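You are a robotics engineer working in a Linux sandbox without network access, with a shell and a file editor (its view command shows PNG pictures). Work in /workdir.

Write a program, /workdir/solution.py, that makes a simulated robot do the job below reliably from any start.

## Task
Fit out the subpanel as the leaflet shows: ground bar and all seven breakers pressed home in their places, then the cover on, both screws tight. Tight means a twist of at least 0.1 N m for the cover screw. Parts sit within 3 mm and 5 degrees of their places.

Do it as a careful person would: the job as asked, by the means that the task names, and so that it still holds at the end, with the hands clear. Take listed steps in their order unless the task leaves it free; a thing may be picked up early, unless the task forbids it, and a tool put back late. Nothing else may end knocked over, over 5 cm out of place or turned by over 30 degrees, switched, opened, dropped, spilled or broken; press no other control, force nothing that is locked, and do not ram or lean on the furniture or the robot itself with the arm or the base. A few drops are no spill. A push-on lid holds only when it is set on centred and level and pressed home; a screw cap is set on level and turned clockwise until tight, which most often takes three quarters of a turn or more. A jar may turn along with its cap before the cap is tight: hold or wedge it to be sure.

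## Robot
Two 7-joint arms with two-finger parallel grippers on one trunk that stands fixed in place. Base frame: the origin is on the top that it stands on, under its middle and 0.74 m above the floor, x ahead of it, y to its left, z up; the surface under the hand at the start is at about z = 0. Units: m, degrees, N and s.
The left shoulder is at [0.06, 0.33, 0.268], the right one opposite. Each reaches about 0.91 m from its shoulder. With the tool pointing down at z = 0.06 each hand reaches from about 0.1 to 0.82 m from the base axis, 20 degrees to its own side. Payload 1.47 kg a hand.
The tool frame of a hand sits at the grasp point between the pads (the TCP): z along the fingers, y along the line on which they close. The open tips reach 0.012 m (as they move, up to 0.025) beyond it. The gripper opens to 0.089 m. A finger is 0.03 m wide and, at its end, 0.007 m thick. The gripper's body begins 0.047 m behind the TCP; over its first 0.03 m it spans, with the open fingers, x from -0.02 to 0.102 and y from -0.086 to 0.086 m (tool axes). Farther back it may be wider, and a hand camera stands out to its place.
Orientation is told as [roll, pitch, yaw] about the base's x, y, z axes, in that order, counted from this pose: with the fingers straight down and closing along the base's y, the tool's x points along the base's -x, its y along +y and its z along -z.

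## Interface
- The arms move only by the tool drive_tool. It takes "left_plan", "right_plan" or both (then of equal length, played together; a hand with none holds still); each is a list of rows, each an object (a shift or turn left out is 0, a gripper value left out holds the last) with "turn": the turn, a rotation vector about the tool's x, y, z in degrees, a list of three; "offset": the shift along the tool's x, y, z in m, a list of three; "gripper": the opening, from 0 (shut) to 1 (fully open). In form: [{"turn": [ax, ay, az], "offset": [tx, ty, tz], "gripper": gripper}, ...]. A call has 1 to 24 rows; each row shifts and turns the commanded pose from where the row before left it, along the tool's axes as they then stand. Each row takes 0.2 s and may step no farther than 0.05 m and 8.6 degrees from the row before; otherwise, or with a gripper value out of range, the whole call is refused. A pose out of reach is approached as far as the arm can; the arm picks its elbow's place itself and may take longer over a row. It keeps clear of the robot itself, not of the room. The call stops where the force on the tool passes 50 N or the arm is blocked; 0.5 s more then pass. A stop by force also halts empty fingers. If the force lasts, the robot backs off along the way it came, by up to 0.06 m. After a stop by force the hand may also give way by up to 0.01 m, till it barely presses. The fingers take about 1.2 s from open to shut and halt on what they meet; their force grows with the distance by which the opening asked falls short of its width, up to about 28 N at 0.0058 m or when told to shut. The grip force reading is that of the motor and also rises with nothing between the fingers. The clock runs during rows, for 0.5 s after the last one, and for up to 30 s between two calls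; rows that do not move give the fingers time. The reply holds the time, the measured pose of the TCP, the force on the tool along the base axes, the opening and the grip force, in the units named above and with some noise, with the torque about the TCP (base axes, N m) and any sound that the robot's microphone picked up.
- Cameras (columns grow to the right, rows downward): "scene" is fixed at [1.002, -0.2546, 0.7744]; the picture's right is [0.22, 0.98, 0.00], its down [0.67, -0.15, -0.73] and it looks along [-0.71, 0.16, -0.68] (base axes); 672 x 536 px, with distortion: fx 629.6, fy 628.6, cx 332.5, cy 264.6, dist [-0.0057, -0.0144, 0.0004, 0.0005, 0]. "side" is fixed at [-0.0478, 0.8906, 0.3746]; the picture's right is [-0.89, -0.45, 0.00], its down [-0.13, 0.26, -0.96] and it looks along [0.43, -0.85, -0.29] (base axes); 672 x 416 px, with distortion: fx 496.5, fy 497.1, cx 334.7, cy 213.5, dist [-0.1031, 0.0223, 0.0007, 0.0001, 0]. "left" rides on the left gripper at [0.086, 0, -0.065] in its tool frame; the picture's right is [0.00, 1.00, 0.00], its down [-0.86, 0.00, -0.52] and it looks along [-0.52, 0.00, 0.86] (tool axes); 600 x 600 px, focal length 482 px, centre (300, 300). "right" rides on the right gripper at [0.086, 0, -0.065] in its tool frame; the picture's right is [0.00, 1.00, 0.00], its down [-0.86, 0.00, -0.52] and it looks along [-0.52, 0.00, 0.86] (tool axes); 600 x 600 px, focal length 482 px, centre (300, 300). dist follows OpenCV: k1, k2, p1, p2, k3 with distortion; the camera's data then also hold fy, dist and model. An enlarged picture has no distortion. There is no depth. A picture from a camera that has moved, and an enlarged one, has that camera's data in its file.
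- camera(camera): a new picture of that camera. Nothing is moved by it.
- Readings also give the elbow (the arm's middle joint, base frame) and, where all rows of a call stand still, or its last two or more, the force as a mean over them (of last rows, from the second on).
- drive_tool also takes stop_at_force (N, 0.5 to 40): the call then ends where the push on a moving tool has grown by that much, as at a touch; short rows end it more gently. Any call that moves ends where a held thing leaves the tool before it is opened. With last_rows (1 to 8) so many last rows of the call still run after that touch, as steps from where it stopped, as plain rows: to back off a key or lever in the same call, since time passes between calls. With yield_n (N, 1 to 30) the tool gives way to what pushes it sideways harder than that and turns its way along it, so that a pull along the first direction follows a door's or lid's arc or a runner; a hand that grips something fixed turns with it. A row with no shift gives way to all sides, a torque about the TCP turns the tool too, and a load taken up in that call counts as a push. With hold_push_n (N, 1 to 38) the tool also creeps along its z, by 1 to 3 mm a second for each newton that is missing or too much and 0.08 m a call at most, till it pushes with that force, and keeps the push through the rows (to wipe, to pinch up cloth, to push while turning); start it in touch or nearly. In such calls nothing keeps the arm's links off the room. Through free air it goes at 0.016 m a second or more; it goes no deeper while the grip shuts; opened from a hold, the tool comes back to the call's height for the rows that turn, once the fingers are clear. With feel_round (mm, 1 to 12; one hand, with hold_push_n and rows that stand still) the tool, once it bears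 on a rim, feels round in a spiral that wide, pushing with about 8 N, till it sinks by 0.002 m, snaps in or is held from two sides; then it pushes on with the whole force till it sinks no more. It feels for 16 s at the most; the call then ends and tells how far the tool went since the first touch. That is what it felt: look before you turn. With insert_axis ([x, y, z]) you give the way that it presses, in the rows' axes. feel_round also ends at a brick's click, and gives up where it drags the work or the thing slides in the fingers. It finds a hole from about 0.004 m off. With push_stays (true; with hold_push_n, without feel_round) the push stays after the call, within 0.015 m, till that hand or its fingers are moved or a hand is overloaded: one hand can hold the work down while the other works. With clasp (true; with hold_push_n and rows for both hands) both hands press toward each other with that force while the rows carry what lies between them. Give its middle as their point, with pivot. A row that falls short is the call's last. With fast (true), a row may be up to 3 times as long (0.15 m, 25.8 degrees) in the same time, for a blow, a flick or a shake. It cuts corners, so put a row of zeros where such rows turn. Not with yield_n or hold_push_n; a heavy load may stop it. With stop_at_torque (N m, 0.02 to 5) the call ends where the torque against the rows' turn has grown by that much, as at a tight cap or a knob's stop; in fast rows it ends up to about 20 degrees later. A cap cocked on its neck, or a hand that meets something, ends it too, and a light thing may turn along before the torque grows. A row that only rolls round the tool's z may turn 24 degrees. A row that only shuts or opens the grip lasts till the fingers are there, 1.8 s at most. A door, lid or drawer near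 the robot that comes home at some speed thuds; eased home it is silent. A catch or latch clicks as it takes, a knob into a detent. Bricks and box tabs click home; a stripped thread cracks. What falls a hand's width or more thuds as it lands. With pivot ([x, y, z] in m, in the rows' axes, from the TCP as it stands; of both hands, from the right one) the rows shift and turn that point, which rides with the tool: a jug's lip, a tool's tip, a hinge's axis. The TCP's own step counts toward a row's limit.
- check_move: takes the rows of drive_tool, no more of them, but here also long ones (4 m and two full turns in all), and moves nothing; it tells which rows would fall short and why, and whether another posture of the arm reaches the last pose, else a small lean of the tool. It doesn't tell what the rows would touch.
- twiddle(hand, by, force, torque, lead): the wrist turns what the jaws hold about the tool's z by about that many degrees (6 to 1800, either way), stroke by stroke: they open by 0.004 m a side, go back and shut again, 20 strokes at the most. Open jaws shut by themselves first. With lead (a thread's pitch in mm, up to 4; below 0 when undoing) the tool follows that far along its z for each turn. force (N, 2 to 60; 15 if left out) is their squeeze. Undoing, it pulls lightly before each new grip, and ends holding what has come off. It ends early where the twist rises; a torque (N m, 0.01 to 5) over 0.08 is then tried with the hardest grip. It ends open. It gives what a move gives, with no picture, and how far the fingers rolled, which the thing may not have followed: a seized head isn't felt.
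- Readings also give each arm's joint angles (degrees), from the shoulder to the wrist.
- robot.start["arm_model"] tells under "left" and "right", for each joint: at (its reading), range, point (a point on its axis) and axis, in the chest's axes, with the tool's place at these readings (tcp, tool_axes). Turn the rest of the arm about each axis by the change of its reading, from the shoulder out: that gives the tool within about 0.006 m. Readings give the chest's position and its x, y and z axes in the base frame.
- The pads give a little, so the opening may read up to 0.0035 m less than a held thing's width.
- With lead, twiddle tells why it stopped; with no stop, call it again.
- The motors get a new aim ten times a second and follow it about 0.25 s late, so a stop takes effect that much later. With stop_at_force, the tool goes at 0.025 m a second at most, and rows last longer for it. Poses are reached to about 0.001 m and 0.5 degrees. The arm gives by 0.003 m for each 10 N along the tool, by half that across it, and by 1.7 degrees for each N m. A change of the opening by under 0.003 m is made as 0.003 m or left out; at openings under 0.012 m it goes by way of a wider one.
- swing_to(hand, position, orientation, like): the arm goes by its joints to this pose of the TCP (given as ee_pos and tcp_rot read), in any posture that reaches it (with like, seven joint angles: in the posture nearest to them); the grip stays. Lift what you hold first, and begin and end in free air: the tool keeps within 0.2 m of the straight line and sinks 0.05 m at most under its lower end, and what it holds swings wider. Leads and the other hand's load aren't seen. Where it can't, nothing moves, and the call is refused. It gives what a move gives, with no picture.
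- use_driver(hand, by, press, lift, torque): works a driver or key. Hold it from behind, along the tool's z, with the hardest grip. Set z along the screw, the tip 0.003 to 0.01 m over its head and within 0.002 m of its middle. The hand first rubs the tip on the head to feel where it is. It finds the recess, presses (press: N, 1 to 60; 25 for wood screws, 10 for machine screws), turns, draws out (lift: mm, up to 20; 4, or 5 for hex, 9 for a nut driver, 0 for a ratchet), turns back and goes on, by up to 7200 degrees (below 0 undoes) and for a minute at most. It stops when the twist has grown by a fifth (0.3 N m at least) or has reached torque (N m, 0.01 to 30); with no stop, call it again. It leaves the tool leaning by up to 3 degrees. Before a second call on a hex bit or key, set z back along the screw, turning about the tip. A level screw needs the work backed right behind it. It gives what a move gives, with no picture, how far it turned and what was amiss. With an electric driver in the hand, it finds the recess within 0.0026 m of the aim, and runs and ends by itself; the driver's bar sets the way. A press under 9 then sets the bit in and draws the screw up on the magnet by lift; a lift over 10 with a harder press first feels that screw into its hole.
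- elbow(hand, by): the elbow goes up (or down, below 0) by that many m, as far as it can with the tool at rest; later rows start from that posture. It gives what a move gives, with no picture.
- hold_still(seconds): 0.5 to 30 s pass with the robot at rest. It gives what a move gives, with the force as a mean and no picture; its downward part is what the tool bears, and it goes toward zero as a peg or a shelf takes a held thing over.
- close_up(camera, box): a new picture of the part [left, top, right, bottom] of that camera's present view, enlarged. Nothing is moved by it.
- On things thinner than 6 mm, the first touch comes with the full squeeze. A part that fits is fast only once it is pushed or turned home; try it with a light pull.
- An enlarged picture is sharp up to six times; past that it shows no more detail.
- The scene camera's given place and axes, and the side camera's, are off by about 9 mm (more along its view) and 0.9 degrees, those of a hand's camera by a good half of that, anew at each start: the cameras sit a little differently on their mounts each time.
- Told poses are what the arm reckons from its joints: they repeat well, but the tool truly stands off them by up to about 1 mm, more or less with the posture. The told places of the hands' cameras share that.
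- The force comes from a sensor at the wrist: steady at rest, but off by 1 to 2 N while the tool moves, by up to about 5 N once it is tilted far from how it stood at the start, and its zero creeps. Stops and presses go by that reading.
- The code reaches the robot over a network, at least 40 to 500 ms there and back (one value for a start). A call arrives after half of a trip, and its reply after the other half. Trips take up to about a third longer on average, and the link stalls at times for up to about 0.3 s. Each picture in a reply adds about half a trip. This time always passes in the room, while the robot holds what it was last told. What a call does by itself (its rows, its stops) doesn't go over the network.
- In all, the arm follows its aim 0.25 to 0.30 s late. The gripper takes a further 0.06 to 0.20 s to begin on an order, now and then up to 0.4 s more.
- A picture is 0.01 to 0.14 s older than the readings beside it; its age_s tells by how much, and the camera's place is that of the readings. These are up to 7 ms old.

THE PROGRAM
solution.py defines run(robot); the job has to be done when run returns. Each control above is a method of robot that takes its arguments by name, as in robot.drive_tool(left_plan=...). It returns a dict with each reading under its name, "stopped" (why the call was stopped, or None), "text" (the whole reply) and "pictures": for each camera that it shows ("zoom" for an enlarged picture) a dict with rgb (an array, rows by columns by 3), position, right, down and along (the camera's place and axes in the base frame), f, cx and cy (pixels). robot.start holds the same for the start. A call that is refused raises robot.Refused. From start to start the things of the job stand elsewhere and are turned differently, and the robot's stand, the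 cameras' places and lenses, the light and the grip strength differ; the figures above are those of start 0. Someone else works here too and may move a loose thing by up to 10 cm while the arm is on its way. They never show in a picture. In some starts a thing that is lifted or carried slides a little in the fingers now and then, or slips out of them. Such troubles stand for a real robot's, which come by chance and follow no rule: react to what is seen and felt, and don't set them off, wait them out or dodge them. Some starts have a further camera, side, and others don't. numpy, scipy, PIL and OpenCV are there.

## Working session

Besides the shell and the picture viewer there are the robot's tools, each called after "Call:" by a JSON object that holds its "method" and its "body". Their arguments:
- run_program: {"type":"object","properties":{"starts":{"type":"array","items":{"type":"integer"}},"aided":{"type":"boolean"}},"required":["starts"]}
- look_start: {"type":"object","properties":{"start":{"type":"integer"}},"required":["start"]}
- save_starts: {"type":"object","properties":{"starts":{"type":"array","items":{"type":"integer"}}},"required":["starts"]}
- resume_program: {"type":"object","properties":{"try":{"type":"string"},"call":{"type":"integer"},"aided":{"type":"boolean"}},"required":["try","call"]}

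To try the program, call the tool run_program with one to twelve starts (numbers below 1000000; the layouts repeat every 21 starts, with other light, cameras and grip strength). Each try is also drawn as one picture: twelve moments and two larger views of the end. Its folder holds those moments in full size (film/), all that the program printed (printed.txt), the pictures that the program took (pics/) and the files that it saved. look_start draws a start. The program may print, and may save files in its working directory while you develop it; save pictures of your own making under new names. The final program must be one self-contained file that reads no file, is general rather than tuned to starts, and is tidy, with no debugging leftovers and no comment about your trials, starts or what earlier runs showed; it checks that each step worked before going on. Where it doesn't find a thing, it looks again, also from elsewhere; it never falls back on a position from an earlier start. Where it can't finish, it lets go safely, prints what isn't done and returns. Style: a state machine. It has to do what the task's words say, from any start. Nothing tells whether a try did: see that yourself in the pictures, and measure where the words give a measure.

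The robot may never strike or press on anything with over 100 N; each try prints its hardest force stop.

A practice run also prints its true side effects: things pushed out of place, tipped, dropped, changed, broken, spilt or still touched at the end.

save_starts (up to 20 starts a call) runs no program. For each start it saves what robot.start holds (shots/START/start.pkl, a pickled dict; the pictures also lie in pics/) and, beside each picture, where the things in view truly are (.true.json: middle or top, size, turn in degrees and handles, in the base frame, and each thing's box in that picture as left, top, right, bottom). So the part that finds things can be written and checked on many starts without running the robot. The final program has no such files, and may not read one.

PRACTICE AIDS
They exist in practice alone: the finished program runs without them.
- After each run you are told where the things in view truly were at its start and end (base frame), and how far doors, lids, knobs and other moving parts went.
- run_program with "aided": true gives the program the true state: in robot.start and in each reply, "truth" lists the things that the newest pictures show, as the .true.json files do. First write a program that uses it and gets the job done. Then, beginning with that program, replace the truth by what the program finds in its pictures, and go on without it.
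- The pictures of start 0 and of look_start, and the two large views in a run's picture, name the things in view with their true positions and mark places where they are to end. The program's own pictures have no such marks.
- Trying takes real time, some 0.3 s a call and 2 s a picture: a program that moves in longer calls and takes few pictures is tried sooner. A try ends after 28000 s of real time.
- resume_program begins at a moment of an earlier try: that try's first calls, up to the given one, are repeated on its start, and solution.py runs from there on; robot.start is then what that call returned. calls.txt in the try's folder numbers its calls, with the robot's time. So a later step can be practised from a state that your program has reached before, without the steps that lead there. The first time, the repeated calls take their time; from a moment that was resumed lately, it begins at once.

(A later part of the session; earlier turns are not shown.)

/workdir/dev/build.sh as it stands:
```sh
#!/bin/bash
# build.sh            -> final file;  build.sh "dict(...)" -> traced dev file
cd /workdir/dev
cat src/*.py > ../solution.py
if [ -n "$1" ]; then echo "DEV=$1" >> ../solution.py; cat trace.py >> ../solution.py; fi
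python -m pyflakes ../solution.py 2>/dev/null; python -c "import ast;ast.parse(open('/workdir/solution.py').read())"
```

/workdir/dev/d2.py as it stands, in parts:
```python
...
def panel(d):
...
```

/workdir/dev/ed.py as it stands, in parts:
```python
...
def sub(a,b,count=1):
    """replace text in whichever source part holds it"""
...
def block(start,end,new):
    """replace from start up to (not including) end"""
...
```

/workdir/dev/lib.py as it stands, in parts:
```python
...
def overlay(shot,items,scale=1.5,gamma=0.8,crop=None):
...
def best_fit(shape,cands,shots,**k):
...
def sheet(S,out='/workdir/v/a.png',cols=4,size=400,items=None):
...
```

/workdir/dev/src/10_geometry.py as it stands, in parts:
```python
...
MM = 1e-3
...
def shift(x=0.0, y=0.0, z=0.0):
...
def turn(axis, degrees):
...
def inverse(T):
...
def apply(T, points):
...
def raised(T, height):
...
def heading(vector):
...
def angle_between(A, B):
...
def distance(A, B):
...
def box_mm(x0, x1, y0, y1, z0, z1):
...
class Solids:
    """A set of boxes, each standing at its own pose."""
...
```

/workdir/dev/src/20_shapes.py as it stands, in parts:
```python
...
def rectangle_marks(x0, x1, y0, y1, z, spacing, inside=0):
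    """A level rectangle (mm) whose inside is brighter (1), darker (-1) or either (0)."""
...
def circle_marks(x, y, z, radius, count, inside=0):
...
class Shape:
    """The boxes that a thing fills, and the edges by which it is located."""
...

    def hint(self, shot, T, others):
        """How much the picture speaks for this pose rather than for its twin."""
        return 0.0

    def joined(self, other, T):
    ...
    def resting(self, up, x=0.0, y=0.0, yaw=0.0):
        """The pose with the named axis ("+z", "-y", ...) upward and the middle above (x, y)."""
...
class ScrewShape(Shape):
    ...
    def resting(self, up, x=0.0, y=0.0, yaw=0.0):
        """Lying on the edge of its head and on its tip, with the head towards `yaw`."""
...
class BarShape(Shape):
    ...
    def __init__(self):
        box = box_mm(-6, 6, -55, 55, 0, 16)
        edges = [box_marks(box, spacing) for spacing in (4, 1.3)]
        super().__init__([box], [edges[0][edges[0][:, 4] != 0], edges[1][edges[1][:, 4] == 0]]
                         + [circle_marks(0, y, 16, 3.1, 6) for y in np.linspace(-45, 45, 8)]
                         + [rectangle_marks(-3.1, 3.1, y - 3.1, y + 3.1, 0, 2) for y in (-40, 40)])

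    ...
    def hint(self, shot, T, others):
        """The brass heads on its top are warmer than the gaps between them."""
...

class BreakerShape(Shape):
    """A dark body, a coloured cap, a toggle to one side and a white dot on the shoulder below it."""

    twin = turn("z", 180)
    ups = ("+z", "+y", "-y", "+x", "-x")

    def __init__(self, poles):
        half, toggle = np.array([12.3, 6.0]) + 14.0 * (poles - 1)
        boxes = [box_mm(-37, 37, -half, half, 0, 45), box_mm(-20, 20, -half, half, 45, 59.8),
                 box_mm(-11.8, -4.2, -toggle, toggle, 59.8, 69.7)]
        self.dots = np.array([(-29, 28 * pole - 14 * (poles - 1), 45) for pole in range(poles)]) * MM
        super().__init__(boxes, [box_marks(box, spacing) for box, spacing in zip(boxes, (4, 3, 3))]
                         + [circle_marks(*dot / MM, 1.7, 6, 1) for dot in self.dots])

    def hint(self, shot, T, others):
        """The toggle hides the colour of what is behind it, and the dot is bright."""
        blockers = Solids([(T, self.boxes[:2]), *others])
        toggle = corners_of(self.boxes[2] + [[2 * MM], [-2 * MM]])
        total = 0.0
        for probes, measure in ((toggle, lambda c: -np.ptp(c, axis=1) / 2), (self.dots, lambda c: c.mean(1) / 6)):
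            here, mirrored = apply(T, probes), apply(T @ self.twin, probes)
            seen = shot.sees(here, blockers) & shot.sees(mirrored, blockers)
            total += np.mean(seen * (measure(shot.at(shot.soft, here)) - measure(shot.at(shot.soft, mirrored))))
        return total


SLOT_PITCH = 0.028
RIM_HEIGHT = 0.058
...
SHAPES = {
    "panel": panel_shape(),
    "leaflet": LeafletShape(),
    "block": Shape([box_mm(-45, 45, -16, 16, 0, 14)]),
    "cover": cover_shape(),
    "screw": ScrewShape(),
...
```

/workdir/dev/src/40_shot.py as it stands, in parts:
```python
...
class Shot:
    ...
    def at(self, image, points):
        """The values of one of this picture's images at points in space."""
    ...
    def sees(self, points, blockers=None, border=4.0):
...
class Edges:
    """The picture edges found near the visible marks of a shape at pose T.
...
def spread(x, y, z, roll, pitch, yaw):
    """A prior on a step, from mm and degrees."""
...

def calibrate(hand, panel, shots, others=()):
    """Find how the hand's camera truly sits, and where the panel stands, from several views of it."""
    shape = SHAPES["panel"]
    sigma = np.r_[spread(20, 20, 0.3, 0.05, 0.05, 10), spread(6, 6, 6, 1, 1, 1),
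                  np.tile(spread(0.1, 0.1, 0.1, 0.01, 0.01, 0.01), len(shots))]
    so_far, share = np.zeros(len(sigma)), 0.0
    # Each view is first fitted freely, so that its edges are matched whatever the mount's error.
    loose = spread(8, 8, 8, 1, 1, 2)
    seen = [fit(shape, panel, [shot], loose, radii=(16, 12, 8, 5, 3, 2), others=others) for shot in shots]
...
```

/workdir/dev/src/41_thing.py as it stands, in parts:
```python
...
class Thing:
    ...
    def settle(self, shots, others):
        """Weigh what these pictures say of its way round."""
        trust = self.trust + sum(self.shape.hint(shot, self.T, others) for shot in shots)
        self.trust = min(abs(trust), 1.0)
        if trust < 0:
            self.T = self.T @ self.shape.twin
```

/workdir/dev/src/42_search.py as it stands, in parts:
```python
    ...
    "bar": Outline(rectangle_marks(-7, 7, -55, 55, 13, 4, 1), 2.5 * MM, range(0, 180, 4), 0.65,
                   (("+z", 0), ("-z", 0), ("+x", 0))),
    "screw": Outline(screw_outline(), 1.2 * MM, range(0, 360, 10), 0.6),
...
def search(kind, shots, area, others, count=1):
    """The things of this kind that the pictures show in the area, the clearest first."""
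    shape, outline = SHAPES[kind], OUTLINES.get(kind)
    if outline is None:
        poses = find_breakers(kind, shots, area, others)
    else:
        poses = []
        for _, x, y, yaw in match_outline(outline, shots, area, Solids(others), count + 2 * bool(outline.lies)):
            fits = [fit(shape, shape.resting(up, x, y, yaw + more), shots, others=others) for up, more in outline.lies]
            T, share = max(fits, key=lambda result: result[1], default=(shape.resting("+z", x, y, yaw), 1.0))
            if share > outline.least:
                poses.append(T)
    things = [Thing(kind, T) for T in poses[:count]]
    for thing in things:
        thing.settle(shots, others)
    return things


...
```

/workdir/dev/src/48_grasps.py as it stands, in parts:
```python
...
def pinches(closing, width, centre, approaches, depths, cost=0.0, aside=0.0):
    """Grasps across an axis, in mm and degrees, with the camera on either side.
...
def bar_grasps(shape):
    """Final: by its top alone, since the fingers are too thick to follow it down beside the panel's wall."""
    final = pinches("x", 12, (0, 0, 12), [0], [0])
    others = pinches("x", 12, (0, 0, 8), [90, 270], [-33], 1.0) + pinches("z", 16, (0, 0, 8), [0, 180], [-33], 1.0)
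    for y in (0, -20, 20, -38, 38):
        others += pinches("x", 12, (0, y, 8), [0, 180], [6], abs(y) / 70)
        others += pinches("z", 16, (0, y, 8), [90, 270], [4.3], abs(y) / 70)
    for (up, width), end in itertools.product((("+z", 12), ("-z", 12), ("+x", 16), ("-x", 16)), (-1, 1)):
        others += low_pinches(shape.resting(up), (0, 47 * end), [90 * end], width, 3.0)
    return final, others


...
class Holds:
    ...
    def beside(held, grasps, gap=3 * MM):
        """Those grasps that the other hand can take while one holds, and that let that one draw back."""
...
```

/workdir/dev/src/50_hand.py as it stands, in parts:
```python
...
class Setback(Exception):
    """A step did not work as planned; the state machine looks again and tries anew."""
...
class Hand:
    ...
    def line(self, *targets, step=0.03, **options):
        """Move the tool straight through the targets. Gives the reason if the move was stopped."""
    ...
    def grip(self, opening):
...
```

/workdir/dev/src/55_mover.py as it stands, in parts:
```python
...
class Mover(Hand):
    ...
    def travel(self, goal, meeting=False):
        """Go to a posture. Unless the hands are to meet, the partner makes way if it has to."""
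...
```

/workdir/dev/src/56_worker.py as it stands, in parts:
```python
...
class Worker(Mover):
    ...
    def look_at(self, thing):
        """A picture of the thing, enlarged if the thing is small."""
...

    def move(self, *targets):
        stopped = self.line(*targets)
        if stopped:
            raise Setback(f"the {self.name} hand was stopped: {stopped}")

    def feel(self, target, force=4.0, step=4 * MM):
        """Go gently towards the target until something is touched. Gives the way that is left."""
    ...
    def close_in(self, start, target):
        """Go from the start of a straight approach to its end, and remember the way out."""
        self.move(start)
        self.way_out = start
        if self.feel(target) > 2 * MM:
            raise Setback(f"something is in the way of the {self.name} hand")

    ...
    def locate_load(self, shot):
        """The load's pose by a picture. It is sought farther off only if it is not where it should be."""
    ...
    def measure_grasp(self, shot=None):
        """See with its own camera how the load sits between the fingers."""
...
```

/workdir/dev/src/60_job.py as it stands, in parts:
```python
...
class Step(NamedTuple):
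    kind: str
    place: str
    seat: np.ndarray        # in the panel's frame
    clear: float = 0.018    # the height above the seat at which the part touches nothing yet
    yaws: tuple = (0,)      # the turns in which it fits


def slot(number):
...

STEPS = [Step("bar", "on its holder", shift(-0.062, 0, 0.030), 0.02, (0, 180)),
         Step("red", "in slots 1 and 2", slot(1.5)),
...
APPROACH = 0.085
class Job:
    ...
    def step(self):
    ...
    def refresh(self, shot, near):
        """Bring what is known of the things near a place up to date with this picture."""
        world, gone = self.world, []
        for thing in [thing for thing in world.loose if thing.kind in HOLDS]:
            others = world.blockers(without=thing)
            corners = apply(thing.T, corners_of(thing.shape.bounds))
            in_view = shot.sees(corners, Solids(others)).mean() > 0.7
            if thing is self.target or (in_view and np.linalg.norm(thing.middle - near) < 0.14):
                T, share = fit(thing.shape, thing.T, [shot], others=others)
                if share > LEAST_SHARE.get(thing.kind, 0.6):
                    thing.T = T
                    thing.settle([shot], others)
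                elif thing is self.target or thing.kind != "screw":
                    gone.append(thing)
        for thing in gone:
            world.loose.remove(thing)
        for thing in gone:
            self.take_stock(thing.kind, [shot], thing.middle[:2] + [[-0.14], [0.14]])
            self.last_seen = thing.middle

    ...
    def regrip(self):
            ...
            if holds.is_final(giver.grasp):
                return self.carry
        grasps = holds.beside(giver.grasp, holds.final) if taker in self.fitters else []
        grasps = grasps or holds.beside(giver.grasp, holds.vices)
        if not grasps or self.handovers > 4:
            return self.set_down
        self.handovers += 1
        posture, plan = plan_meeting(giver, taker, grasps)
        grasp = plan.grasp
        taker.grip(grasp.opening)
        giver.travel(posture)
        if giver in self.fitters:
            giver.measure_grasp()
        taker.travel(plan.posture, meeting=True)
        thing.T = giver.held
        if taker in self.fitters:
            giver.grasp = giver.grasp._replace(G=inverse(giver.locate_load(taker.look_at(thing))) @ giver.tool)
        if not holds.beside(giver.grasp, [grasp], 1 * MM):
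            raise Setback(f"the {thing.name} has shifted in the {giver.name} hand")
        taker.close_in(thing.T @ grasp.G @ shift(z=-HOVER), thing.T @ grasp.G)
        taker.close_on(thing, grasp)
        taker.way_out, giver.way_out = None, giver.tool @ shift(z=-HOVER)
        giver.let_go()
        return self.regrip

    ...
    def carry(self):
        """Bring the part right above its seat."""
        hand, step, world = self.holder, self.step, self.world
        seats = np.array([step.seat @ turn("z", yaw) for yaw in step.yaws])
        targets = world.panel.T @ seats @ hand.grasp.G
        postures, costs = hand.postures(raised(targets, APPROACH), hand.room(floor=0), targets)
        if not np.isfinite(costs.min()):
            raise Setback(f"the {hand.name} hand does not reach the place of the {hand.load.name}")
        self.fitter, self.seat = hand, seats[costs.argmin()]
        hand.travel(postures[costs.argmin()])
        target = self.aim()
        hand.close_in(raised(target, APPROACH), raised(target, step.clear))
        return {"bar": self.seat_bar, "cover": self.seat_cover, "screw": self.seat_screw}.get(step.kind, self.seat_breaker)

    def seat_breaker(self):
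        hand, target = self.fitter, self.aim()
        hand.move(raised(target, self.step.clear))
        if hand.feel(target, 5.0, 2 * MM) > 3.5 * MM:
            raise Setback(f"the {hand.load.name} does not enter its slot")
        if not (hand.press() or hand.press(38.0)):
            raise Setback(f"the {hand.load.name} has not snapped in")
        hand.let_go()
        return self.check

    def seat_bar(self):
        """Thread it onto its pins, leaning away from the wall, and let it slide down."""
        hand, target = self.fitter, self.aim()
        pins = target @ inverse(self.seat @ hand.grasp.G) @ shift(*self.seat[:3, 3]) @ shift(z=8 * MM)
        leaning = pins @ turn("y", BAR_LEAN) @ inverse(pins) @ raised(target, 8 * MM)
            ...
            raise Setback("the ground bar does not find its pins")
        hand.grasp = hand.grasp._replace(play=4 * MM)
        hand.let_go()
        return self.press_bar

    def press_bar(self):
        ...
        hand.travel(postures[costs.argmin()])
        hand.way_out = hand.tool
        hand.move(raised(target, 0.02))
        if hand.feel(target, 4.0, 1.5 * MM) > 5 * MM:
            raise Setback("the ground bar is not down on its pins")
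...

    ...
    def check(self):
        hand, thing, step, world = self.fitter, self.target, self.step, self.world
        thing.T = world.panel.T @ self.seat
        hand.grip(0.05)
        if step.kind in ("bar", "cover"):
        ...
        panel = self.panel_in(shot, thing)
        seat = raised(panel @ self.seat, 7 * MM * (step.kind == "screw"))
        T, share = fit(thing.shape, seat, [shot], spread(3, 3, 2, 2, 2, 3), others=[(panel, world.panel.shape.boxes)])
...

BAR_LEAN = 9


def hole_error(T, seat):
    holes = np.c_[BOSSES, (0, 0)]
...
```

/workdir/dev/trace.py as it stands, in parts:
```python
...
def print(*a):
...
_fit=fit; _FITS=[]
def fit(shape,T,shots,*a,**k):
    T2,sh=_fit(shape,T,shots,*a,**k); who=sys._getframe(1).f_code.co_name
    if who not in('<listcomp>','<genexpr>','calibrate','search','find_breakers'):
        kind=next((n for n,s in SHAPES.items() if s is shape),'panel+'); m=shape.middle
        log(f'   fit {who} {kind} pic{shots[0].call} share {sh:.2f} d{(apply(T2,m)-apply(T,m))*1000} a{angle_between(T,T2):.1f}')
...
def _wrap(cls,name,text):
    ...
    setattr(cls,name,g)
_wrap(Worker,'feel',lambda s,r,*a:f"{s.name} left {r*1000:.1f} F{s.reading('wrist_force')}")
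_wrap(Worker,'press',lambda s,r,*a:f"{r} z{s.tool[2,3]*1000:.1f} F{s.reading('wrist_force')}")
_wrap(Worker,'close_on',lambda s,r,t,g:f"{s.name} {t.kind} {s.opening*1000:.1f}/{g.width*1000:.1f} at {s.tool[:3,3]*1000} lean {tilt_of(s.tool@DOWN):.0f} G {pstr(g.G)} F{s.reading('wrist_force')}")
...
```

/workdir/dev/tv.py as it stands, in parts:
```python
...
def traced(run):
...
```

```bash
cd /workdir/dev; python - <<'E'
from tv import *
ims=[]
for run,c in (('021_start0',68),('021_start6',62),('021_start1',68),('021_start1',84),('021_start0',80),('021_start0',85)):
    get,S,F=traced(run); s,fs=get(c)
    ims.append(overlay(s,[(SHAPES['bar'],fs[0][3])],1.5,0.7))
sheet(ims,cols=3,size=600)
E
```

```text
(no output)
```

View /workdir/v/a.png

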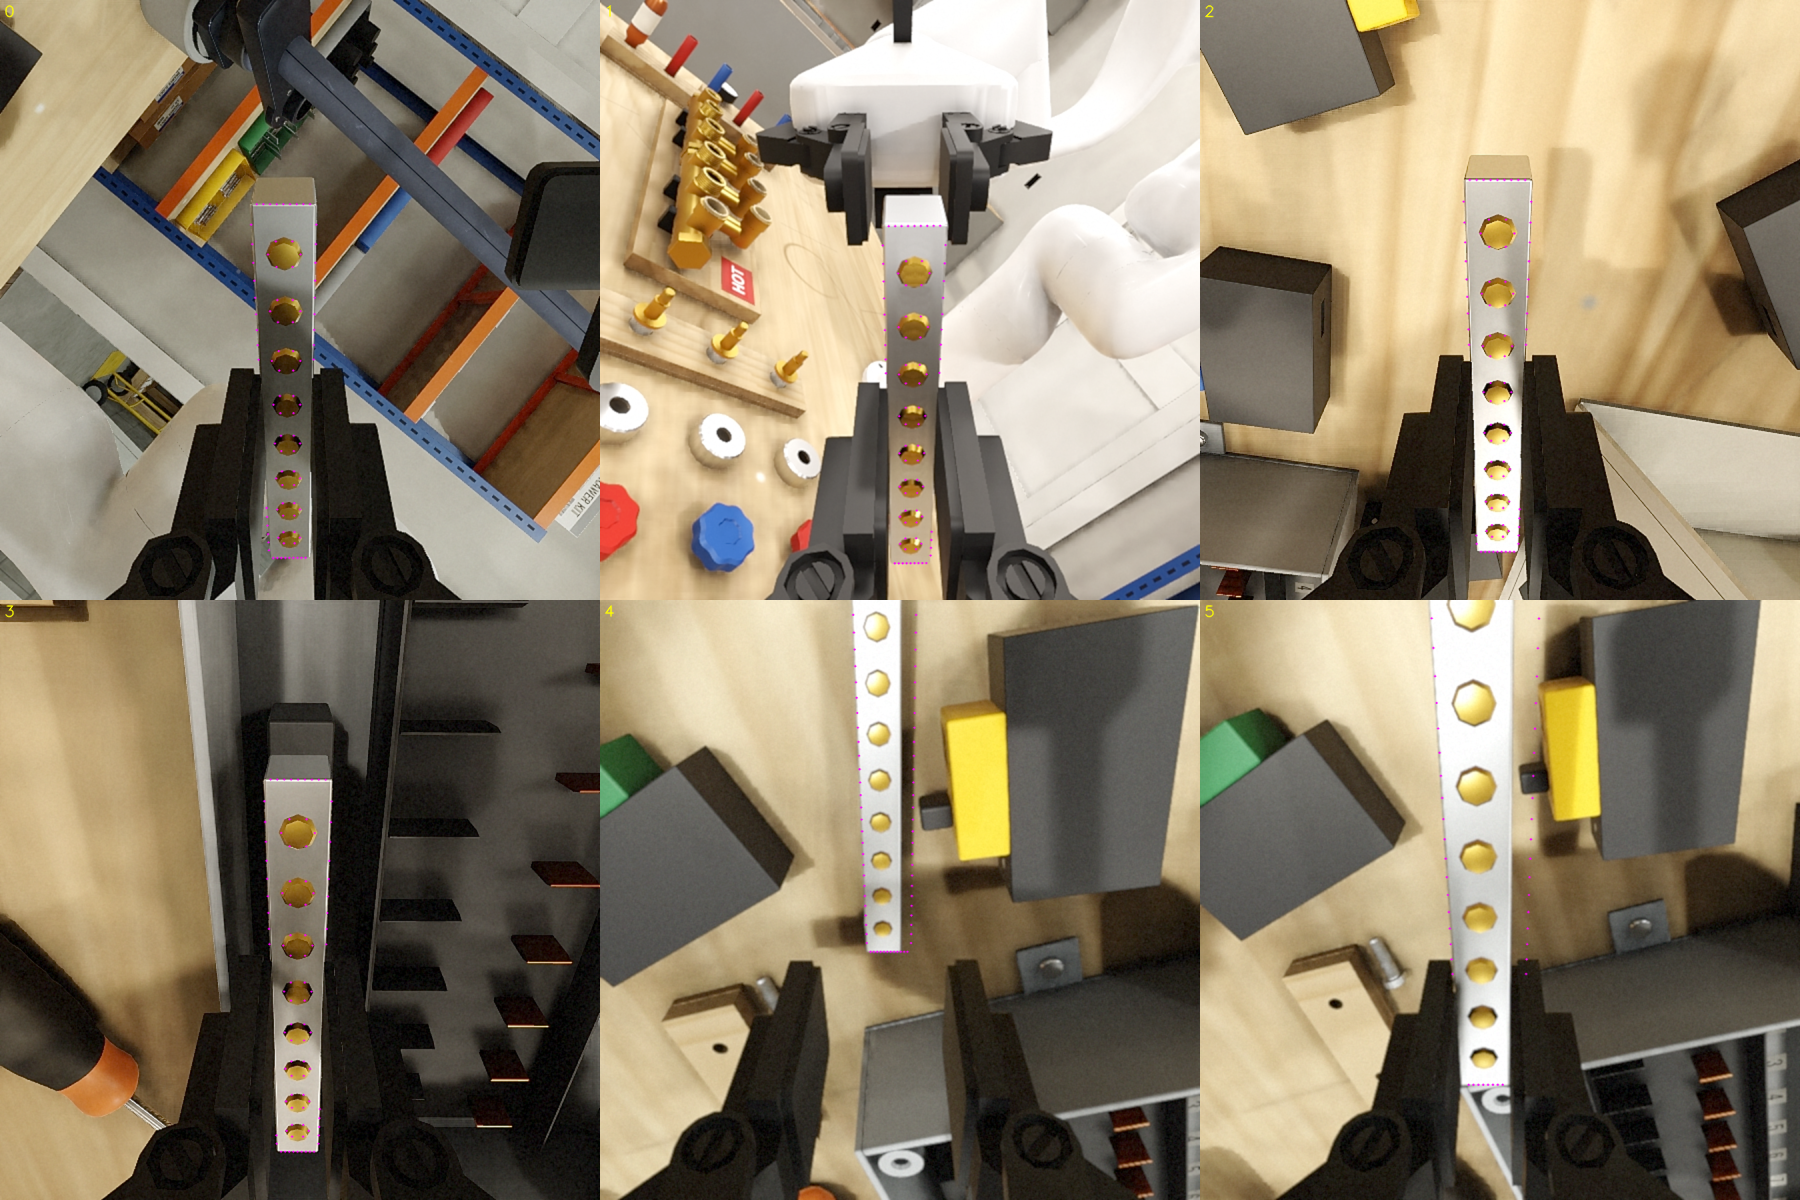

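```bash
cd /workdir/dev; cat > d6.py <<'E'
from tv import *
data=[]
for run,c in (('021_start0',68),('021_start6',62),('021_start1',68),('021_start1',84),('021_start1',72),('021_start1',53),('021_start1',50)):
    get,S,F=traced(run); s,fs=get(c); data.append((s,[f for f in fs if f[1]=='bar'][0][3]))
box=box_mm(-6,6,-55,55,0,16); B=Shape([box],[rectangle_marks(-6,6,-55,55,16,2)])
data=[(s,fit(B,T,[s],spread(2,2,2,.5,.5,.5),radii=(6,4,3,2))[0]) for s,T in data]
for z in (16,16.5,17,17.5,18):
  for r in (2.6,2.8,3,3.2,3.4):
    H=Shape([box],[circle_marks(0,y,z,r,8) for y in np.linspace(-45,45,8)]); o=[]
    for s,T in data:
        e=Edges(s,H,T,2,Solids([(T,H.boxes)])); o.append((np.abs(e.miss)<1).sum()/e.visible)
    print(z,r,np.round(o,2),np.mean(o).round(2))
s,T=data[2]; im=cv2.resize(s.rgb[200:420,250:350,::-1],None,fx=4,fy=4,interpolation=cv2.INTER_CUBIC); cv2.imwrite('/workdir/v/a.png',im)
E
python d6.py; head -c 1500 ../runs/021_start1/calls.txt; grep -n "" ../runs/021_start1/calls.txt | sed -n '53,57p' | cut -c1-400
```

```text
16 2.6 [0.23 0.28 0.3  0.28 0.39 0.34 0.64] 0.35
16 2.8 [0.25 0.19 0.28 0.25 0.3  0.55 0.69] 0.36
16 3 [0.34 0.36 0.36 0.34 0.34 0.53 0.7 ] 0.43
16 3.2 [0.53 0.48 0.61 0.53 0.47 0.69 0.81] 0.59
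16 3.4 [0.78 0.75 0.73 0.81 0.64 0.7  0.75] 0.74
16.5 2.6 [0.31 0.22 0.36 0.3  0.72 0.28 0.62] 0.4
16.5 2.8 [0.19 0.11 0.22 0.11 0.62 0.39 0.67] 0.33
16.5 3 [0.22 0.31 0.25 0.19 0.45 0.56 0.7 ] 0.38
16.5 3.2 [0.53 0.67 0.64 0.52 0.34 0.88 0.8 ] 0.62
16.5 3.4 [0.78 0.7  0.8  0.86 0.16 0.92 0.81] 0.72
17 2.6 [0.52 0.38 0.42 0.5  0.52 0.39 0.7 ] 0.49
17 2.8 [0.55 0.45 0.48 0.53 0.55 0.48 0.72] 0.54
17 3 [0.52 0.59 0.61 0.48 0.42 0.58 0.72] 0.56
17 3.2 [0.53 0.58 0.48 0.53 0.27 0.89 0.8 ] 0.58
17 3.4 [0.28 0.31 0.31 0.27 0.17 0.89 0.83] 0.44
17.5 2.6 [0.73 0.69 0.72 0.77 0.3  0.66 0.67] 0.65
17.5 2.8 [0.84 0.73 0.86 0.75 0.27 0.77 0.73] 0.71
17.5 3 [0.53 0.55 0.56 0.56 0.31 0.64 0.72] 0.55
17.5 3.2 [0.22 0.25 0.27 0.27 0.28 0.58 0.83] 0.38
17.5 3.4 [0.   0.02 0.06 0.02 0.14 0.62 0.77] 0.23
18 2.6 [0.2  0.17 0.27 0.17 0.22 0.78 0.7 ] 0.36
18 2.8 [0.2  0.31 0.25 0.2  0.22 0.73 0.73] 0.38
18 3 [0.44 0.42 0.45 0.42 0.27 0.67 0.7 ] 0.48
18 3.2 [0.36 0.36 0.39 0.38 0.23 0.39 0.81] 0.42
18 3.4 [0.17 0.19 0.17 0.19 0.16 0.34 0.75] 0.28
1 3.5 s swing_to
2 6.5 s swing_to
3 9.3 s swing_to
4 9.7 s camera
5 12.3 s swing_to
6 12.7 s camera
7 15.2 s swing_to
8 17.1 s swing_to
9 17.4 s camera
10 19.5 s swing_to
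11 22.1 s swing_to
12 22.5 s camera
13 25.0 s swing_to
14 27.7 s swing_to
15 30.9 s swing_to
16 33.3 s swing_to
17 33.6 s camera
18 36.4 s swing_to
19 38.6 s swing_to
20 38.9 s camera
21 41.7 s swing_to
22 42.0 s camera
23 45.3 s swing_to
24 45.7 s camera
25 48.4 s swing_to
26 48.7 s camera
27 52.1 s swing_to
28 54.5 s swing_to
29 57.3 s swing_to
30 57.6 s camera
31 61.1 s swing_to
32 61.4 s camera
33 64.8 s swing_to
34 65.2 s camera
35 69.4 s swing_to
36 69.7 s camera
37 73.0 s swing_to
38 75.9 s swing_to
39 78.8 s swing_to
40 79.2 s camera
41 81.6 s swing_to
42 82.0 s camera
43 84.3 s swing_to
44 84.6 s camera
45 87.9 s swing_to
46 88.3 s camera
47 92.5 s swing_to
48 92.9 s camera
49 111.8 s swing_to
50 112.2 s camera
51 114.9 s drive_tool
52 116.7 s swing_to
53 117.0 s camera
54 118.2 s drive_tool
55 122.3 s drive_tool
56 124.2 s drive_tool
57 126.3 s drive_tool
58 127.6 s drive_tool
59 129.9 s swing_to
60 130.3 s camera
61 132.0 s drive_tool
62 137.1 s swing_to
63 137.4 s camera
64 138.7 s drive_tool
65 142.6 s drive_tool
66 144.2 s drive_tool
67 145.7 s drive_tool
68 146.1 s camera
69 148.6 s swing_to
70 151.5 s swing_to
71 153.7 s swing_to
72 154.1 s camera
73 155.4 s drive_tool
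74 159.7 s drive_tool
75 160.0 s camera
76 161.5 s drive_tool
77 165.7 s drive_tool
78 167.2 s drive_tool
79 167.5 s camera
853:53 117.0 s camera
54:54 118.2 s drive_tool
55:55 122.3 s drive_tool
56:56 124.2 s drive_tool
57:57 126.3 s drive_tool
```

```bash
cd /workdir/dev; cat > /tmp/e1.py <<'E'
import sys; sys.path.insert(0,'/workdir/dev')
from ed import *
sub("circle_marks(0, y, 16, 3.1, 6)","circle_marks(0, y, 16.2, 3.4, 6)")
sub('''    def hint(self, shot, T, others):
        """How much the picture speaks for this pose rather than for its twin."""
        return 0.0
''','''    def evidence(self, shot, T, others):
        """How much the picture's colours speak for this pose rather than for one with the same outline."""
        return 0.0

    def lookalikes(self, T):
        """The resting poses that may be taken for this one from afar."""
        return [T]
''')
block('''    def hint(self, shot, T, others):
        """The brass heads''',"\n\nclass BreakerShape",'''    def evidence(self, shot, T, others):
        """The brass heads on its top are warmer than the gaps between them."""
        probes = apply(T, np.linspace((0, -45, 17), (0, 45, 17), 15) * MM)
        warmth = np.where(shot.sees(probes, Solids([(T, self.boxes), *others])), -shot.at(shot.cool, probes), np.nan)
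        return np.nansum(np.clip(warmth[2:-1:2] - (warmth[1:-2:2] + warmth[3::2]) / 2, -0.1, 0.3) - 0.08)

    def lookalikes(self, T):
        return [self.resting(up, *apply(T, self.middle)[:2], heading(T[:3, 1]) - 90) for up in self.ups]
''')
sub('''    def hint(self, shot, T, others):
        """The toggle''','''    def evidence(self, shot, T, others):
        """The toggle''')
sub("        return total\n\n\nSLOT_PITCH","        return total / 2\n\n\nSLOT_PITCH")
sub('''        trust = self.trust + sum(self.shape.hint(shot, self.T, others) for shot in shots)
        self.trust = min(abs(trust), 1.0)
        if trust < 0:
            self.T = self.T @ self.shape.twin
''','''        if self.shape.twin is None:
            return
        twin, evidence = self.T @ self.shape.twin, self.shape.evidence
        trust = self.trust + sum(evidence(shot, self.T, others) - evidence(shot, twin, others) for shot in shots)
        self.T, self.trust = twin if trust < 0 else self.T, min(abs(trust), 1.0)
''')
sub('''def calibrate(hand, panel''','''def best_fit(shape, poses, shots, others):
    """The fit, from one of these resting poses, that edges and colours bear out best."""
    fits = [fit(shape, T, shots, others=others) for T in poses]
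    return max(fits, key=lambda found: found[1] + 0.3 * sum(shape.evidence(shot, found[0], others) for shot in shots))


def calibrate(hand, panel''')
sub('''(("+z", 0), ("-z", 0), ("+x", 0))),''','''(("+z", 0), ("-z", 0), ("+x", 0), ("-x", 0))),''')
sub('''            fits = [fit(shape, shape.resting(up, x, y, yaw + more), shots, others=others) for up, more in outline.lies]
            T, share = max(fits, key=lambda result: result[1], default=(shape.resting("+z", x, y, yaw), 1.0))
''','''            lies = [shape.resting(up, x, y, yaw + more) for up, more in outline.lies]
            T, share = best_fit(shape, lies, shots, others) if lies else (shape.resting("+z", x, y, yaw), 1.0)
''')
sub("T, share = fit(thing.shape, thing.T, [shot], others=others)\n                if share > LEAST","T, share = best_fit(thing.shape, thing.shape.lookalikes(thing.T), [shot], others)\n                if share > LEAST")
# bar grip
sub('final = pinches("x", 12, (0, 0, 12), [0], [0])','final = pinches("x", 12, (0, 0, 8.5), [0], [0])')
sub('''    yaws: tuple = (0,)      # the turns in which it fits
''','''    yaws: tuple = (0,)      # the turns in which it fits
    entry: np.ndarray = np.eye(4)       # how it is offered to the seat, if not straight
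''')
sub('''STEPS = [Step("bar", "on its holder", shift(-0.062, 0, 0.030), 0.02, (0, 180)),''','''PIN_HEIGHT, BAR_LEAN = 0.008, 16
STEPS = [Step("bar", "on its holder", shift(-0.062, 0, 0.030), 0.01, (0, 180), shift(z=PIN_HEIGHT) @ turn("y", BAR_LEAN)),''')
sub("BAR_LEAN = 9\n\n\n","")
sub('''        seats = np.array([step.seat @ turn("z", yaw) for yaw in step.yaws])''','''        seats = np.array([step.seat @ step.entry @ turn("z", yaw) for yaw in step.yaws])''')
block('''        pins = target @ inverse(self.seat''',"        hand.grasp = hand.grasp._replace(play",'''        down = (self.world.panel.T @ turn("y", BAR_LEAN / 2))[:3, 2] * -MM
        hand.move(shift(*-4 * down) @ target)
        if hand.feel(shift(*4 * down) @ target, 5.0, 1 * MM) > 2 * MM:
            raise Setback("the ground bar does not find its pins")
''')
sub('''        thing.T = world.panel.T @ self.seat
        hand.grip(0.05)''','''        thing.T = world.panel.T @ step.seat
        hand.grip(0.05)''')
sub("seat = raised(panel @ self.seat, 7 * MM","seat = raised(panel @ step.seat, 7 * MM")
# guards
sub('''    def move(self, *targets):
        stopped = self.line(*targets)
        if stopped:
            raise Setback(f"the {self.name} hand was stopped: {stopped}")
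''','''    def move(self, target, **options):
        stopped = self.line(target, **options)
        if stopped or distance(self.tool, target) > 5 * MM:
            raise Setback(f"the {self.name} hand was stopped: {stopped or 'it is out of reach'}")

    def adjust(self, target):
        """A small move that should touch nothing."""
        if distance(self.tool, target) > 0.035 or angle_between(self.tool, target) > 20:
            raise Setback(f"the {self.name} hand is too far from where it should be")
        self.move(target, stop_at_force=12.0)
''')
sub("        self.move(start)\n        self.way_out = start\n","        self.way_out = self.tool\n        self.adjust(start)\n        self.way_out = start\n")
sub("hand.move(shift(*-4 * down)","hand.adjust(shift(*-4 * down)")
sub("hand.move(raised(target, self.step.clear))","hand.adjust(raised(target, self.step.clear))",3)
sub('''        hand.way_out = hand.tool
        hand.move(raised(target, 0.02))
''','''        hand.close_in(raised(target, APPROACH), raised(target, 0.015))
''')
block("        grasp = plan.grasp\n        taker.grip","        taker.close_in(",'''        grasp, planned = plan.grasp, giver.grasp.G
        taker.grip(grasp.opening)
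        giver.travel(posture)
        if giver in self.fitters:
            giver.measure_grasp()
        taker.travel(plan.posture, meeting=True)
        thing.T = giver.held
        if taker in self.fitters:
            giver.grasp = giver.grasp._replace(G=inverse(giver.locate_load(taker.look_at(thing))) @ giver.tool)
        if angle_between(planned, giver.grasp.G) > 15 or not holds.beside(giver.grasp, [grasp], 1 * MM):
            return self.regrip
''')
sub("f\"{s.name} left {r*1000:.1f} F","f\"{s.name} left {(a[0]-s.tool)[:3,3]*1000} a{angle_between(a[0],s.tool):.1f} F")
sub("_wrap(Worker,'press'","_wrap(Worker,'move',lambda s,r,*a:f\"{s.name} left {(a[0]-s.tool)[:3,3]*1000} a{angle_between(a[0],s.tool):.1f}\")\n_wrap(Worker,'press'")
sub("if who not in('<listcomp>',","if who=='<listcomp>' and sys._getframe(3).f_code.co_name=='refresh': who='refresh'\n    if who not in('<listcomp>',")
sub("    T2,sh=_fit(shape,T,shots,*a,**k); who=sys._getframe(1).f_code.co_name\n","    T2,sh=_fit(shape,T,shots,*a,**k); who=sys._getframe(1).f_code.co_name\n    if who=='best_fit': who=sys._getframe(2).f_code.co_name\n")
E
python /tmp/e1.py; python --version;  ./build.sh "dict(setbacks=2,stop=lambda j,n:len(j.steps)<=9)"
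```

```text
Python 3.13.15
```

Call:
{"method": "run_program", "body": {"starts": [0,1,6]}}

```text
start 0: the program ran to its end; ended at 264 s after 136 calls; force stops 0; side effects: none; picture: runs/022_start0/film.png
truly, at the start (base frame, m): steel cover middle [0.38, -0.362, 0.011], turned -92.0 degrees; red double breaker middle [0.446, 0.112, 0.027], turned -174.0 degrees; yellow breaker middle [0.346, 0.17, 0.013], turned -94.0 degrees; yellow breaker middle [0.121, 0.165, 0.013], turned 101.0 degrees; blue breaker middle [0.097, -0.103, 0.013], turned 48.0 degrees; green breaker middle [0.222, 0.183, 0.013], turned -159.0 degrees; yellow breaker middle [0.221, 0.288, 0.035], turned -74.0 degrees; blue breaker middle [0.213, 0.381, 0.013], turned -139.0 degrees; ground bar middle [0.342, 0.304, 0.006], turned 69.0 degrees; cover screw middle [0.475, 0.036, 0.004], turned -5.0 degrees; cover screw middle [0.261, 0.107, 0.004], turned 39.0 degrees; subpanel leaflet middle [0.6, -0.035, 0.133], turned -91.0 degrees; subpanel screwdriver middle [0.215, -0.126, 0.015], turned -76.0 degrees; screw block middle [0.208, 0.068, 0.007], turned -90.0 degrees
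truly, at the end (base frame, m): steel cover middle [0.38, -0.362, 0.011], turned -92.0 degrees; red double breaker middle [0.446, 0.112, 0.027], turned -174.0 degrees; yellow breaker middle [0.346, 0.17, 0.013], turned -94.0 degrees; yellow breaker middle [0.121, 0.165, 0.013], turned 101.0 degrees; blue breaker middle [0.097, -0.103, 0.013], turned 48.0 degrees; green breaker middle [0.222, 0.183, 0.013], turned -159.0 degrees; yellow breaker middle [0.221, 0.288, 0.035], turned -74.0 degrees; blue breaker middle [0.213, 0.381, 0.013], turned -139.0 degrees; ground bar middle [0.283, -0.06, 0.038], turned 90.0 degrees; cover screw middle [0.475, 0.036, 0.004], turned -5.0 degrees; cover screw middle [0.261, 0.107, 0.004], turned 39.0 degrees; red handwheel middle [0.24, -0.537, 0.01], turned -90.0 degrees; bonnet nut middle [0.24, -0.607, 0.008], turned -90.0 degrees; blue handwheel middle [0.31, -0.537, 0.01], turned -90.0 degrees; valve cartridge middle [0.255, -0.682, 0.028], turned -90.0 degrees; bonnet nut middle [0.31, -0.607, 0.008], turned -90.0 degrees
dev stop

start 1: the program ran to its end; ended at 232 s after 105 calls; force stops 0; side effects: none; picture: runs/022_start1/film.png
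truly, at the start (base frame, m): steel cover middle [0.327, -0.083, 0.011], turned -168.0 degrees; red double breaker middle [0.472, 0.193, 0.027], turned 97.0 degrees; yellow breaker middle [0.126, 0.643, 0.013], turned -57.0 degrees; yellow breaker middle [0.401, 0.602, 0.013], turned 124.0 degrees; blue breaker middle [0.373, 0.462, 0.013], turned -82.0 degrees; green breaker middle [0.47, 0.35, 0.013], turned -154.0 degrees; yellow breaker middle [0.602, 0.555, 0.013], turned 141.0 degrees; blue breaker middle [0.277, 0.533, 0.013], turned -73.0 degrees; ground bar middle [0.473, 0.524, 0.008], turned -78.0 degrees; cover screw middle [0.288, 0.419, 0.004], turned -39.0 degrees; cover screw middle [0.304, 0.057, 0.004], turned 167.0 degrees; subpanel screwdriver middle [0.206, 0.143, 0.015], turned -60.0 degrees; subpanel leaflet middle [0.624, 0.24, 0.133], turned -90.0 degrees; red handwheel middle [0.38, -0.237, 0.01], turned -90.0 degrees; blue handwheel middle [0.45, -0.237, 0.01], turned -90.0 degrees; blue handwheel middle [0.31, -0.237, 0.01], turned -90.0 degrees
truly, at the end (base frame, m): steel cover middle [0.327, -0.083, 0.011], turned -168.0 degrees; red double breaker middle [0.472, 0.193, 0.027], turned 97.0 degrees; yellow breaker middle [0.126, 0.643, 0.013], turned -57.0 degrees; yellow breaker middle [0.401, 0.602, 0.013], turned 124.0 degrees; blue breaker middle [0.373, 0.462, 0.013], turned -82.0 degrees; green breaker middle [0.47, 0.35, 0.013], turned -154.0 degrees; yellow breaker middle [0.602, 0.555, 0.013], turned 141.0 degrees; blue breaker middle [0.277, 0.533, 0.013], turned -73.0 degrees; ground bar middle [0.283, 0.24, 0.038], turned -90.0 degrees; cover screw middle [0.288, 0.419, 0.004], turned -39.0 degrees; cover screw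 middle [0.304, 0.057, 0.004], turned 167.0 degrees; screw block middle [0.208, 0.368, 0.007], turned -90.0 degrees; red handwheel middle [0.38, -0.237, 0.01], turned -90.0 degrees; blue handwheel middle [0.45, -0.237, 0.01], turned -90.0 degrees; blue handwheel middle [0.31, -0.237, 0.01], turned -90.0 degrees; subpanel screwdriver middle [0.206, 0.143, 0.015], turned -60.0 degrees
dev stop

start 6: the program ran to its end; ended at 214 s after 111 calls; force stops 0; side effects: none; picture: runs/022_start6/film.png
truly, at the start (base frame, m): steel cover middle [0.279, 0.019, 0.011], turned -167.0 degrees; red double breaker middle [0.586, 0.646, 0.027], turned -150.0 degrees; yellow breaker middle [0.113, 0.536, 0.013], turned 59.0 degrees; yellow breaker middle [0.531, 0.732, 0.013], turned 12.0 degrees; blue breaker middle [0.414, 0.569, 0.013], turned 114.0 degrees; green breaker middle [0.357, 0.759, 0.013], turned 5.0 degrees; yellow breaker middle [0.244, 0.777, 0.013], turned 36.0 degrees; blue breaker middle [0.228, 0.639, 0.013], turned 11.0 degrees; ground bar middle [0.366, 0.658, 0.006], turned -9.0 degrees; cover screw middle [0.311, 0.523, 0.004], turned -9.0 degrees; cover screw middle [0.157, 0.623, 0.004], turned -152.0 degrees; red handwheel middle [0.38, -0.137, 0.01], turned -90.0 degrees; blue handwheel middle [0.45, -0.137, 0.01], turned -90.0 degrees; blue handwheel middle [0.31, -0.137, 0.01], turned -90.0 degrees; red handwheel middle [0.24, -0.137, 0.01], turned -90.0 degrees; subpanel leaflet middle [0.613, 0.34, 0.133], turned -89.0 degrees
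truly, at the end (base frame, m): steel cover middle [0.279, 0.019, 0.011], turned -167.0 degrees; red double breaker middle [0.586, 0.646, 0.027], turned -150.0 degrees; yellow breaker middle [0.113, 0.536, 0.013], turned 59.0 degrees; yellow breaker middle [0.531, 0.732, 0.013], turned 12.0 degrees; blue breaker middle [0.414, 0.569, 0.013], turned 114.0 degrees; green breaker middle [0.357, 0.759, 0.013], turned 5.0 degrees; yellow breaker middle [0.244, 0.777, 0.013], turned 36.0 degrees; blue breaker middle [0.228, 0.639, 0.013], turned 11.0 degrees; ground bar middle [0.283, 0.34, 0.038], turned -90.0 degrees; cover screw middle [0.311, 0.523, 0.004], turned -9.0 degrees; cover screw middle [0.157, 0.623, 0.004], turned -152.0 degrees; blue handwheel middle [0.31, -0.137, 0.01], turned -90.0 degrees; red handwheel middle [0.38, -0.137, 0.01], turned -90.0 degrees; red handwheel middle [0.24, -0.137, 0.01], turned -90.0 degrees; blue handwheel middle [0.45, -0.137, 0.01], turned -90.0 degrees; bonnet nut middle [0.31, -0.207, 0.008], turned -90.0 degrees
dev stop
```

```bash
cd /workdir/runs; for r in 022_start0 022_start1 022_start6; do echo "== $r"; sed -n '/^choose/,$p' $r/log.txt | grep -v "fit locate_load\|fit refresh" | cut -c1-200 | sed 's/the commanded pose.*//' ; done | head -150
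```

```text
== 022_start0
choose call 47 t 81 cpu 23
inspect call 47 t 81 cpu 24
pick call 49 t 100 cpu 24
   fit pick bar pic52 share 1.00 d[ 0.8  0.2 -0. ] a0.1
   move right left [0.3 0.2 0.1] a0.2
   feel right left [-0.1 -0.1 -1. ] a0.2 F[ 0.3 -0.2 -0.2]
   close_on right bar 16.0/16.0 at [327.9 269.   27.8] lean 0 G [20.8 38.   8. ] r[ 90.   0. -90.] F[0.1 0.3 0. ]
   move right left [ 0.   0.8 -0.7] a0.1
regrip call 56 t 112 cpu 24
   locate_load right by right d[ 0.3 -0.2  1.4] a1.0 trust 1.0
   locate_load right by right d[-0.1  0.2 -0.5] a0.7 trust 1.0
   locate_load right by left d[-0.2 -0.2 -0.1] a0.3 trust 1.0
   move left left [-0.5 -0.4  0.2] a0.2
   feel left left [ 0.2 -0.3 -0.8] a0.2 F[ 0.2 -1.5 -0.6]
   close_on left bar 12.2/12.0 at [267.8 172.  268.7] lean 69 G [ 0.   0.  33.5] r[180.   0.  90.] F[-0.2 -2.1 -0.5]
   move right left [-0.3  0.2 -0.2] a0.1
regrip call 67 t 128 cpu 25
   locate_load left by left d[-0.1 -0.1  0.3] a0.3 trust 1.0
carry call 68 t 128 cpu 25
   locate_load left by left d[-0.  -0.1  0.3] a0.3 trust 1.0
   fit panel_in panel pic72 share 0.90 d[ 0.5  0.  -0.4] a0.1
   move left left [-0.1 -0.4  0.3] a0.3
   feel left left [-0.6 -0.4  0.5] a0.2 F[-0.1 -0.2 -0.1]
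seat_bar call 74 t 139 cpu 25
   locate_load left by left d[0.5 0.1 1.2] a0.2 trust 1.0
   fit panel_in panel pic75 share 0.60 d[ 0.5  0.  -0.3] a0.1
   move left left [-0.7  0.5 -0.1] a0.2
   [77] drive_tool left {'stop_at_force': 5.0} ["stopped in row 9 (left hand): the force on the tool changed by as much as was asked; 
   feel left left [-0.4  0.1 -1.7] a0.2 F[-0.8 -0.3  0.2]
   move left left [-0.7 -0.1 -0. ] a0.2
press_bar call 79 t 145 cpu 25
   move left left [-0.4 -0.7 -0. ] a0.3
   feel left left [-0.6 -0.4  0.5] a0.3 F[-0.4 -0.3 -0.2]
   [84] drive_tool left {'stop_at_force': 4.0} ["stopped in row 11 (left hand): the force on the tool changed by as much as was asked; 
   feel left left [-1.  -0.4 -0.8] a0.3 F[-0.2 -0.2  0.1]
   [85] drive_tool left {'hold_push_n': 35.0} ['heard: snap'] F [-8.0, 13.8, 35.0] z 0.0707 o 0.0
   press True z70.7 F[-8.  13.8 35. ]
>> Setback: the left hand was stopped: it is out of reach.
recover call 86 t 162 cpu 25
choose call 86 t 162 cpu 25
search call 86 t 162 cpu 25
   take_stock bar []
   take_stock bar []
   take_stock bar []
   take_stock bar []
   take_stock bar []
   take_stock bar []
   take_stock bar []
   take_stock bar [[474.0, 193.0, 6.0, np.float32(0.5)]]
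choose call 111 t 216 cpu 34
inspect call 111 t 216 cpu 35
   take_stock bar []
>> Setback: the ground bar is not where it was seen.
recover call 113 t 220 cpu 35
choose call 113 t 220 cpu 35
search call 113 t 220 cpu 35
   take_stock bar []
   take_stock bar []
   take_stock bar []
   take_stock bar []
   take_stock bar []
   take_stock bar []
   take_stock bar []
   take_stock bar []
>> Setback: no ground bar is in sight.
recover call 136 t 264 cpu 44
== 022_start1
choose call 48 t 94 cpu 21
inspect call 48 t 94 cpu 21
pick call 50 t 114 cpu 22
   fit pick bar pic53 share 0.88 d[-0.1 -0.4 -0. ] a0.3
   move left left [ 0.2 -0.   0. ] a0.2
   feel left left [-0.2  0.6 -0.9] a0.2 F[ 0.1 -0.3  0.1]
   close_on left bar 12.0/12.0 at [473.1 523.5  34.3] lean 0 G [ 0.   0.  33.5] r[180.   0. -90.] F[ 0.2 -0.3  0.1]
   move left left [-0.4  0.3 -1.5] a0.0
regrip call 57 t 128 cpu 22
   locate_load left by left d[-0.7 -0.1  0.9] a0.2 trust 1.0
carry call 58 t 128 cpu 22
   locate_load left by left d[-0.5 -0.1  0.8] a0.7 trust 1.0
   fit panel_in panel pic62 share 0.95 d[-0.1  0.  -0.3] a0.0
   move left left [-1.  -0.6  0.4] a0.1
   feel left left [-0.8 -0.7  0.1] a0.2 F[ 0.5  0.1 -0.8]
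seat_bar call 64 t 143 cpu 22
   locate_load left by left d[ 0.4  0.  -0.6] a0.5 trust 1.0
   fit panel_in panel pic65 share 1.00 d[-0.1  0.  -0.3] a0.1
   move left left [-0.9 -0.4  0. ] a0.1
   [67] drive_tool left {'stop_at_force': 5.0} ["stopped in row 9 (left hand): the force on the tool changed by as much as was asked; 
   feel left left [-1.4 -0.7 -1.9] a0.1 F[ 0.5 -0.7 -0.2]
>> Setback: the ground bar does not find its pins.
recover call 67 t 148 cpu 22
   move left left [ 1.1 -0.7  0. ] a0.2
regrip call 68 t 149 cpu 22
   locate_load left by left d[-0.5  0.   0.8] a0.6 trust 1.0
carry call 69 t 149 cpu 22
   locate_load left by left d[ 0.1 -0.1 -0.2] a0.2 trust 1.0
   fit panel_in panel pic71 share 0.93 d[-0.2  0.  -0.5] a0.0
   move left left [ 0.5 -0.7 -0.3] a0.3
   feel left left [ 0.1 -0.5  0.4] a0.3 F[ 0.7 -0.2 -0.8]
seat_bar call 73 t 158 cpu 22
   locate_load left by left d[ 0.4  0.1 -0.6] a0.5 trust 1.0
   fit panel_in panel pic74 share 1.00 d[-0.   0.  -0.3] a0.0
   move left left [-0.  -1.   0.7] a0.2
   [76] drive_tool left {'stop_at_force': 5.0} ["stopped in row 9 (left hand): the force on the tool changed by as much as was asked; 
   feel left left [-0.3  0.  -1.2] a0.2 F[ 0.5 -0.1 -0.4]
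   move left left [ 0.  -0.4 -0.2] a0.3
press_bar call 78 t 165 cpu 22
   move left left [0.4 0.  0.6] a0.2
   feel left left [0.2 0.2 0.4] a0.2 F[-0.1  0.1 -0.3]
   [83] drive_tool left {'stop_at_force': 4.0} ["stopped in row 11 (left hand): the force on the tool changed by as much as was asked; 
   feel left left [-0.  -0.1 -0.3] a0.2 F[ 0.3 -0.3  0.2]
   [84] drive_tool left {'hold_push_n': 35.0} ['heard: snap'] F [-13.6, 5.7, 34.3] z 0.0701 o 0.0
   press True z70.1 F[-13.6   5.7  34.3]
>> Setback: the left hand was stopped: it is out of reach.
recover call 85 t 182 cpu 22
choose call 85 t 182 cpu 22
search call 85 t 182 cpu 22
   take_stock bar []
   take_stock bar []
   take_stock bar []
   take_stock bar []
   take_stock bar []
   take_stock bar []
   take_stock bar []
   take_stock bar []
>> Setback: no ground bar is in sight.
recover call 105 t 231 cpu 32
== 022_start6
choose call 32 t 53 cpu 20
inspect call 32 t 53 cpu 20
pick call 34 t 71 cpu 20
   fit pick bar pic37 share 1.00 d[-0.4  0.4  0. ] a0.2
   move left left [-0.5  0.7 -0.5] a0.2
   feel left left [-0.6  0.7 -0.6] a0.3 F[-0.4  0.   0.4]
   close_on left bar 15.9/16.0 at [366.  657.1  27.3] lean 0 G [20.8 -0.   8. ] r[-90.   0.  90.] F[-0.5  0.3  0.2]
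   move left left [ 0.3  0.6 -1.1] a0.1
regrip call 41 t 82 cpu 20
   locate_load left by left d[0.2 0.3 0.6] a0.2 trust 1.0
   locate_load left by left d[ 0.4 -0.2  0.4] a0.5 trust 1.0
   move right left [-0.  -0.1 -0.4] a0.3
   feel right left [0.4 0.2 0.3] a0.3 F[-0.9 -0.5 -0.1]
   close_on right bar 11.9/12.0 at [285.4   9.7 202.9] lean 15 G [  0.  38. -11.] r[ 0.  0. 90.] F[ 0.8  1.1 -0.2]
   move left left [0.6 0.6 0.3] a0.2
regrip call 52 t 102 cpu 21
   locate_load right by left d[1.5 0.3 0.4] a0.4 trust 1.0
   move left left [ 0.1  0.3 -0. ] a0.1
   feel left left [0.4 0.2 0.1] a0.1 F[-1.9  0.9  1.4]
   close_on left bar 11.9/12.0 at [331.4  71.6 236.5] lean 100 G [ 0.   0.  33.5] r[180.   0.  90.] F[-1.6  1.   1.5]
   move right left [ 0.6  0.1 -0.1] a0.2
regrip call 62 t 120 cpu 22
```

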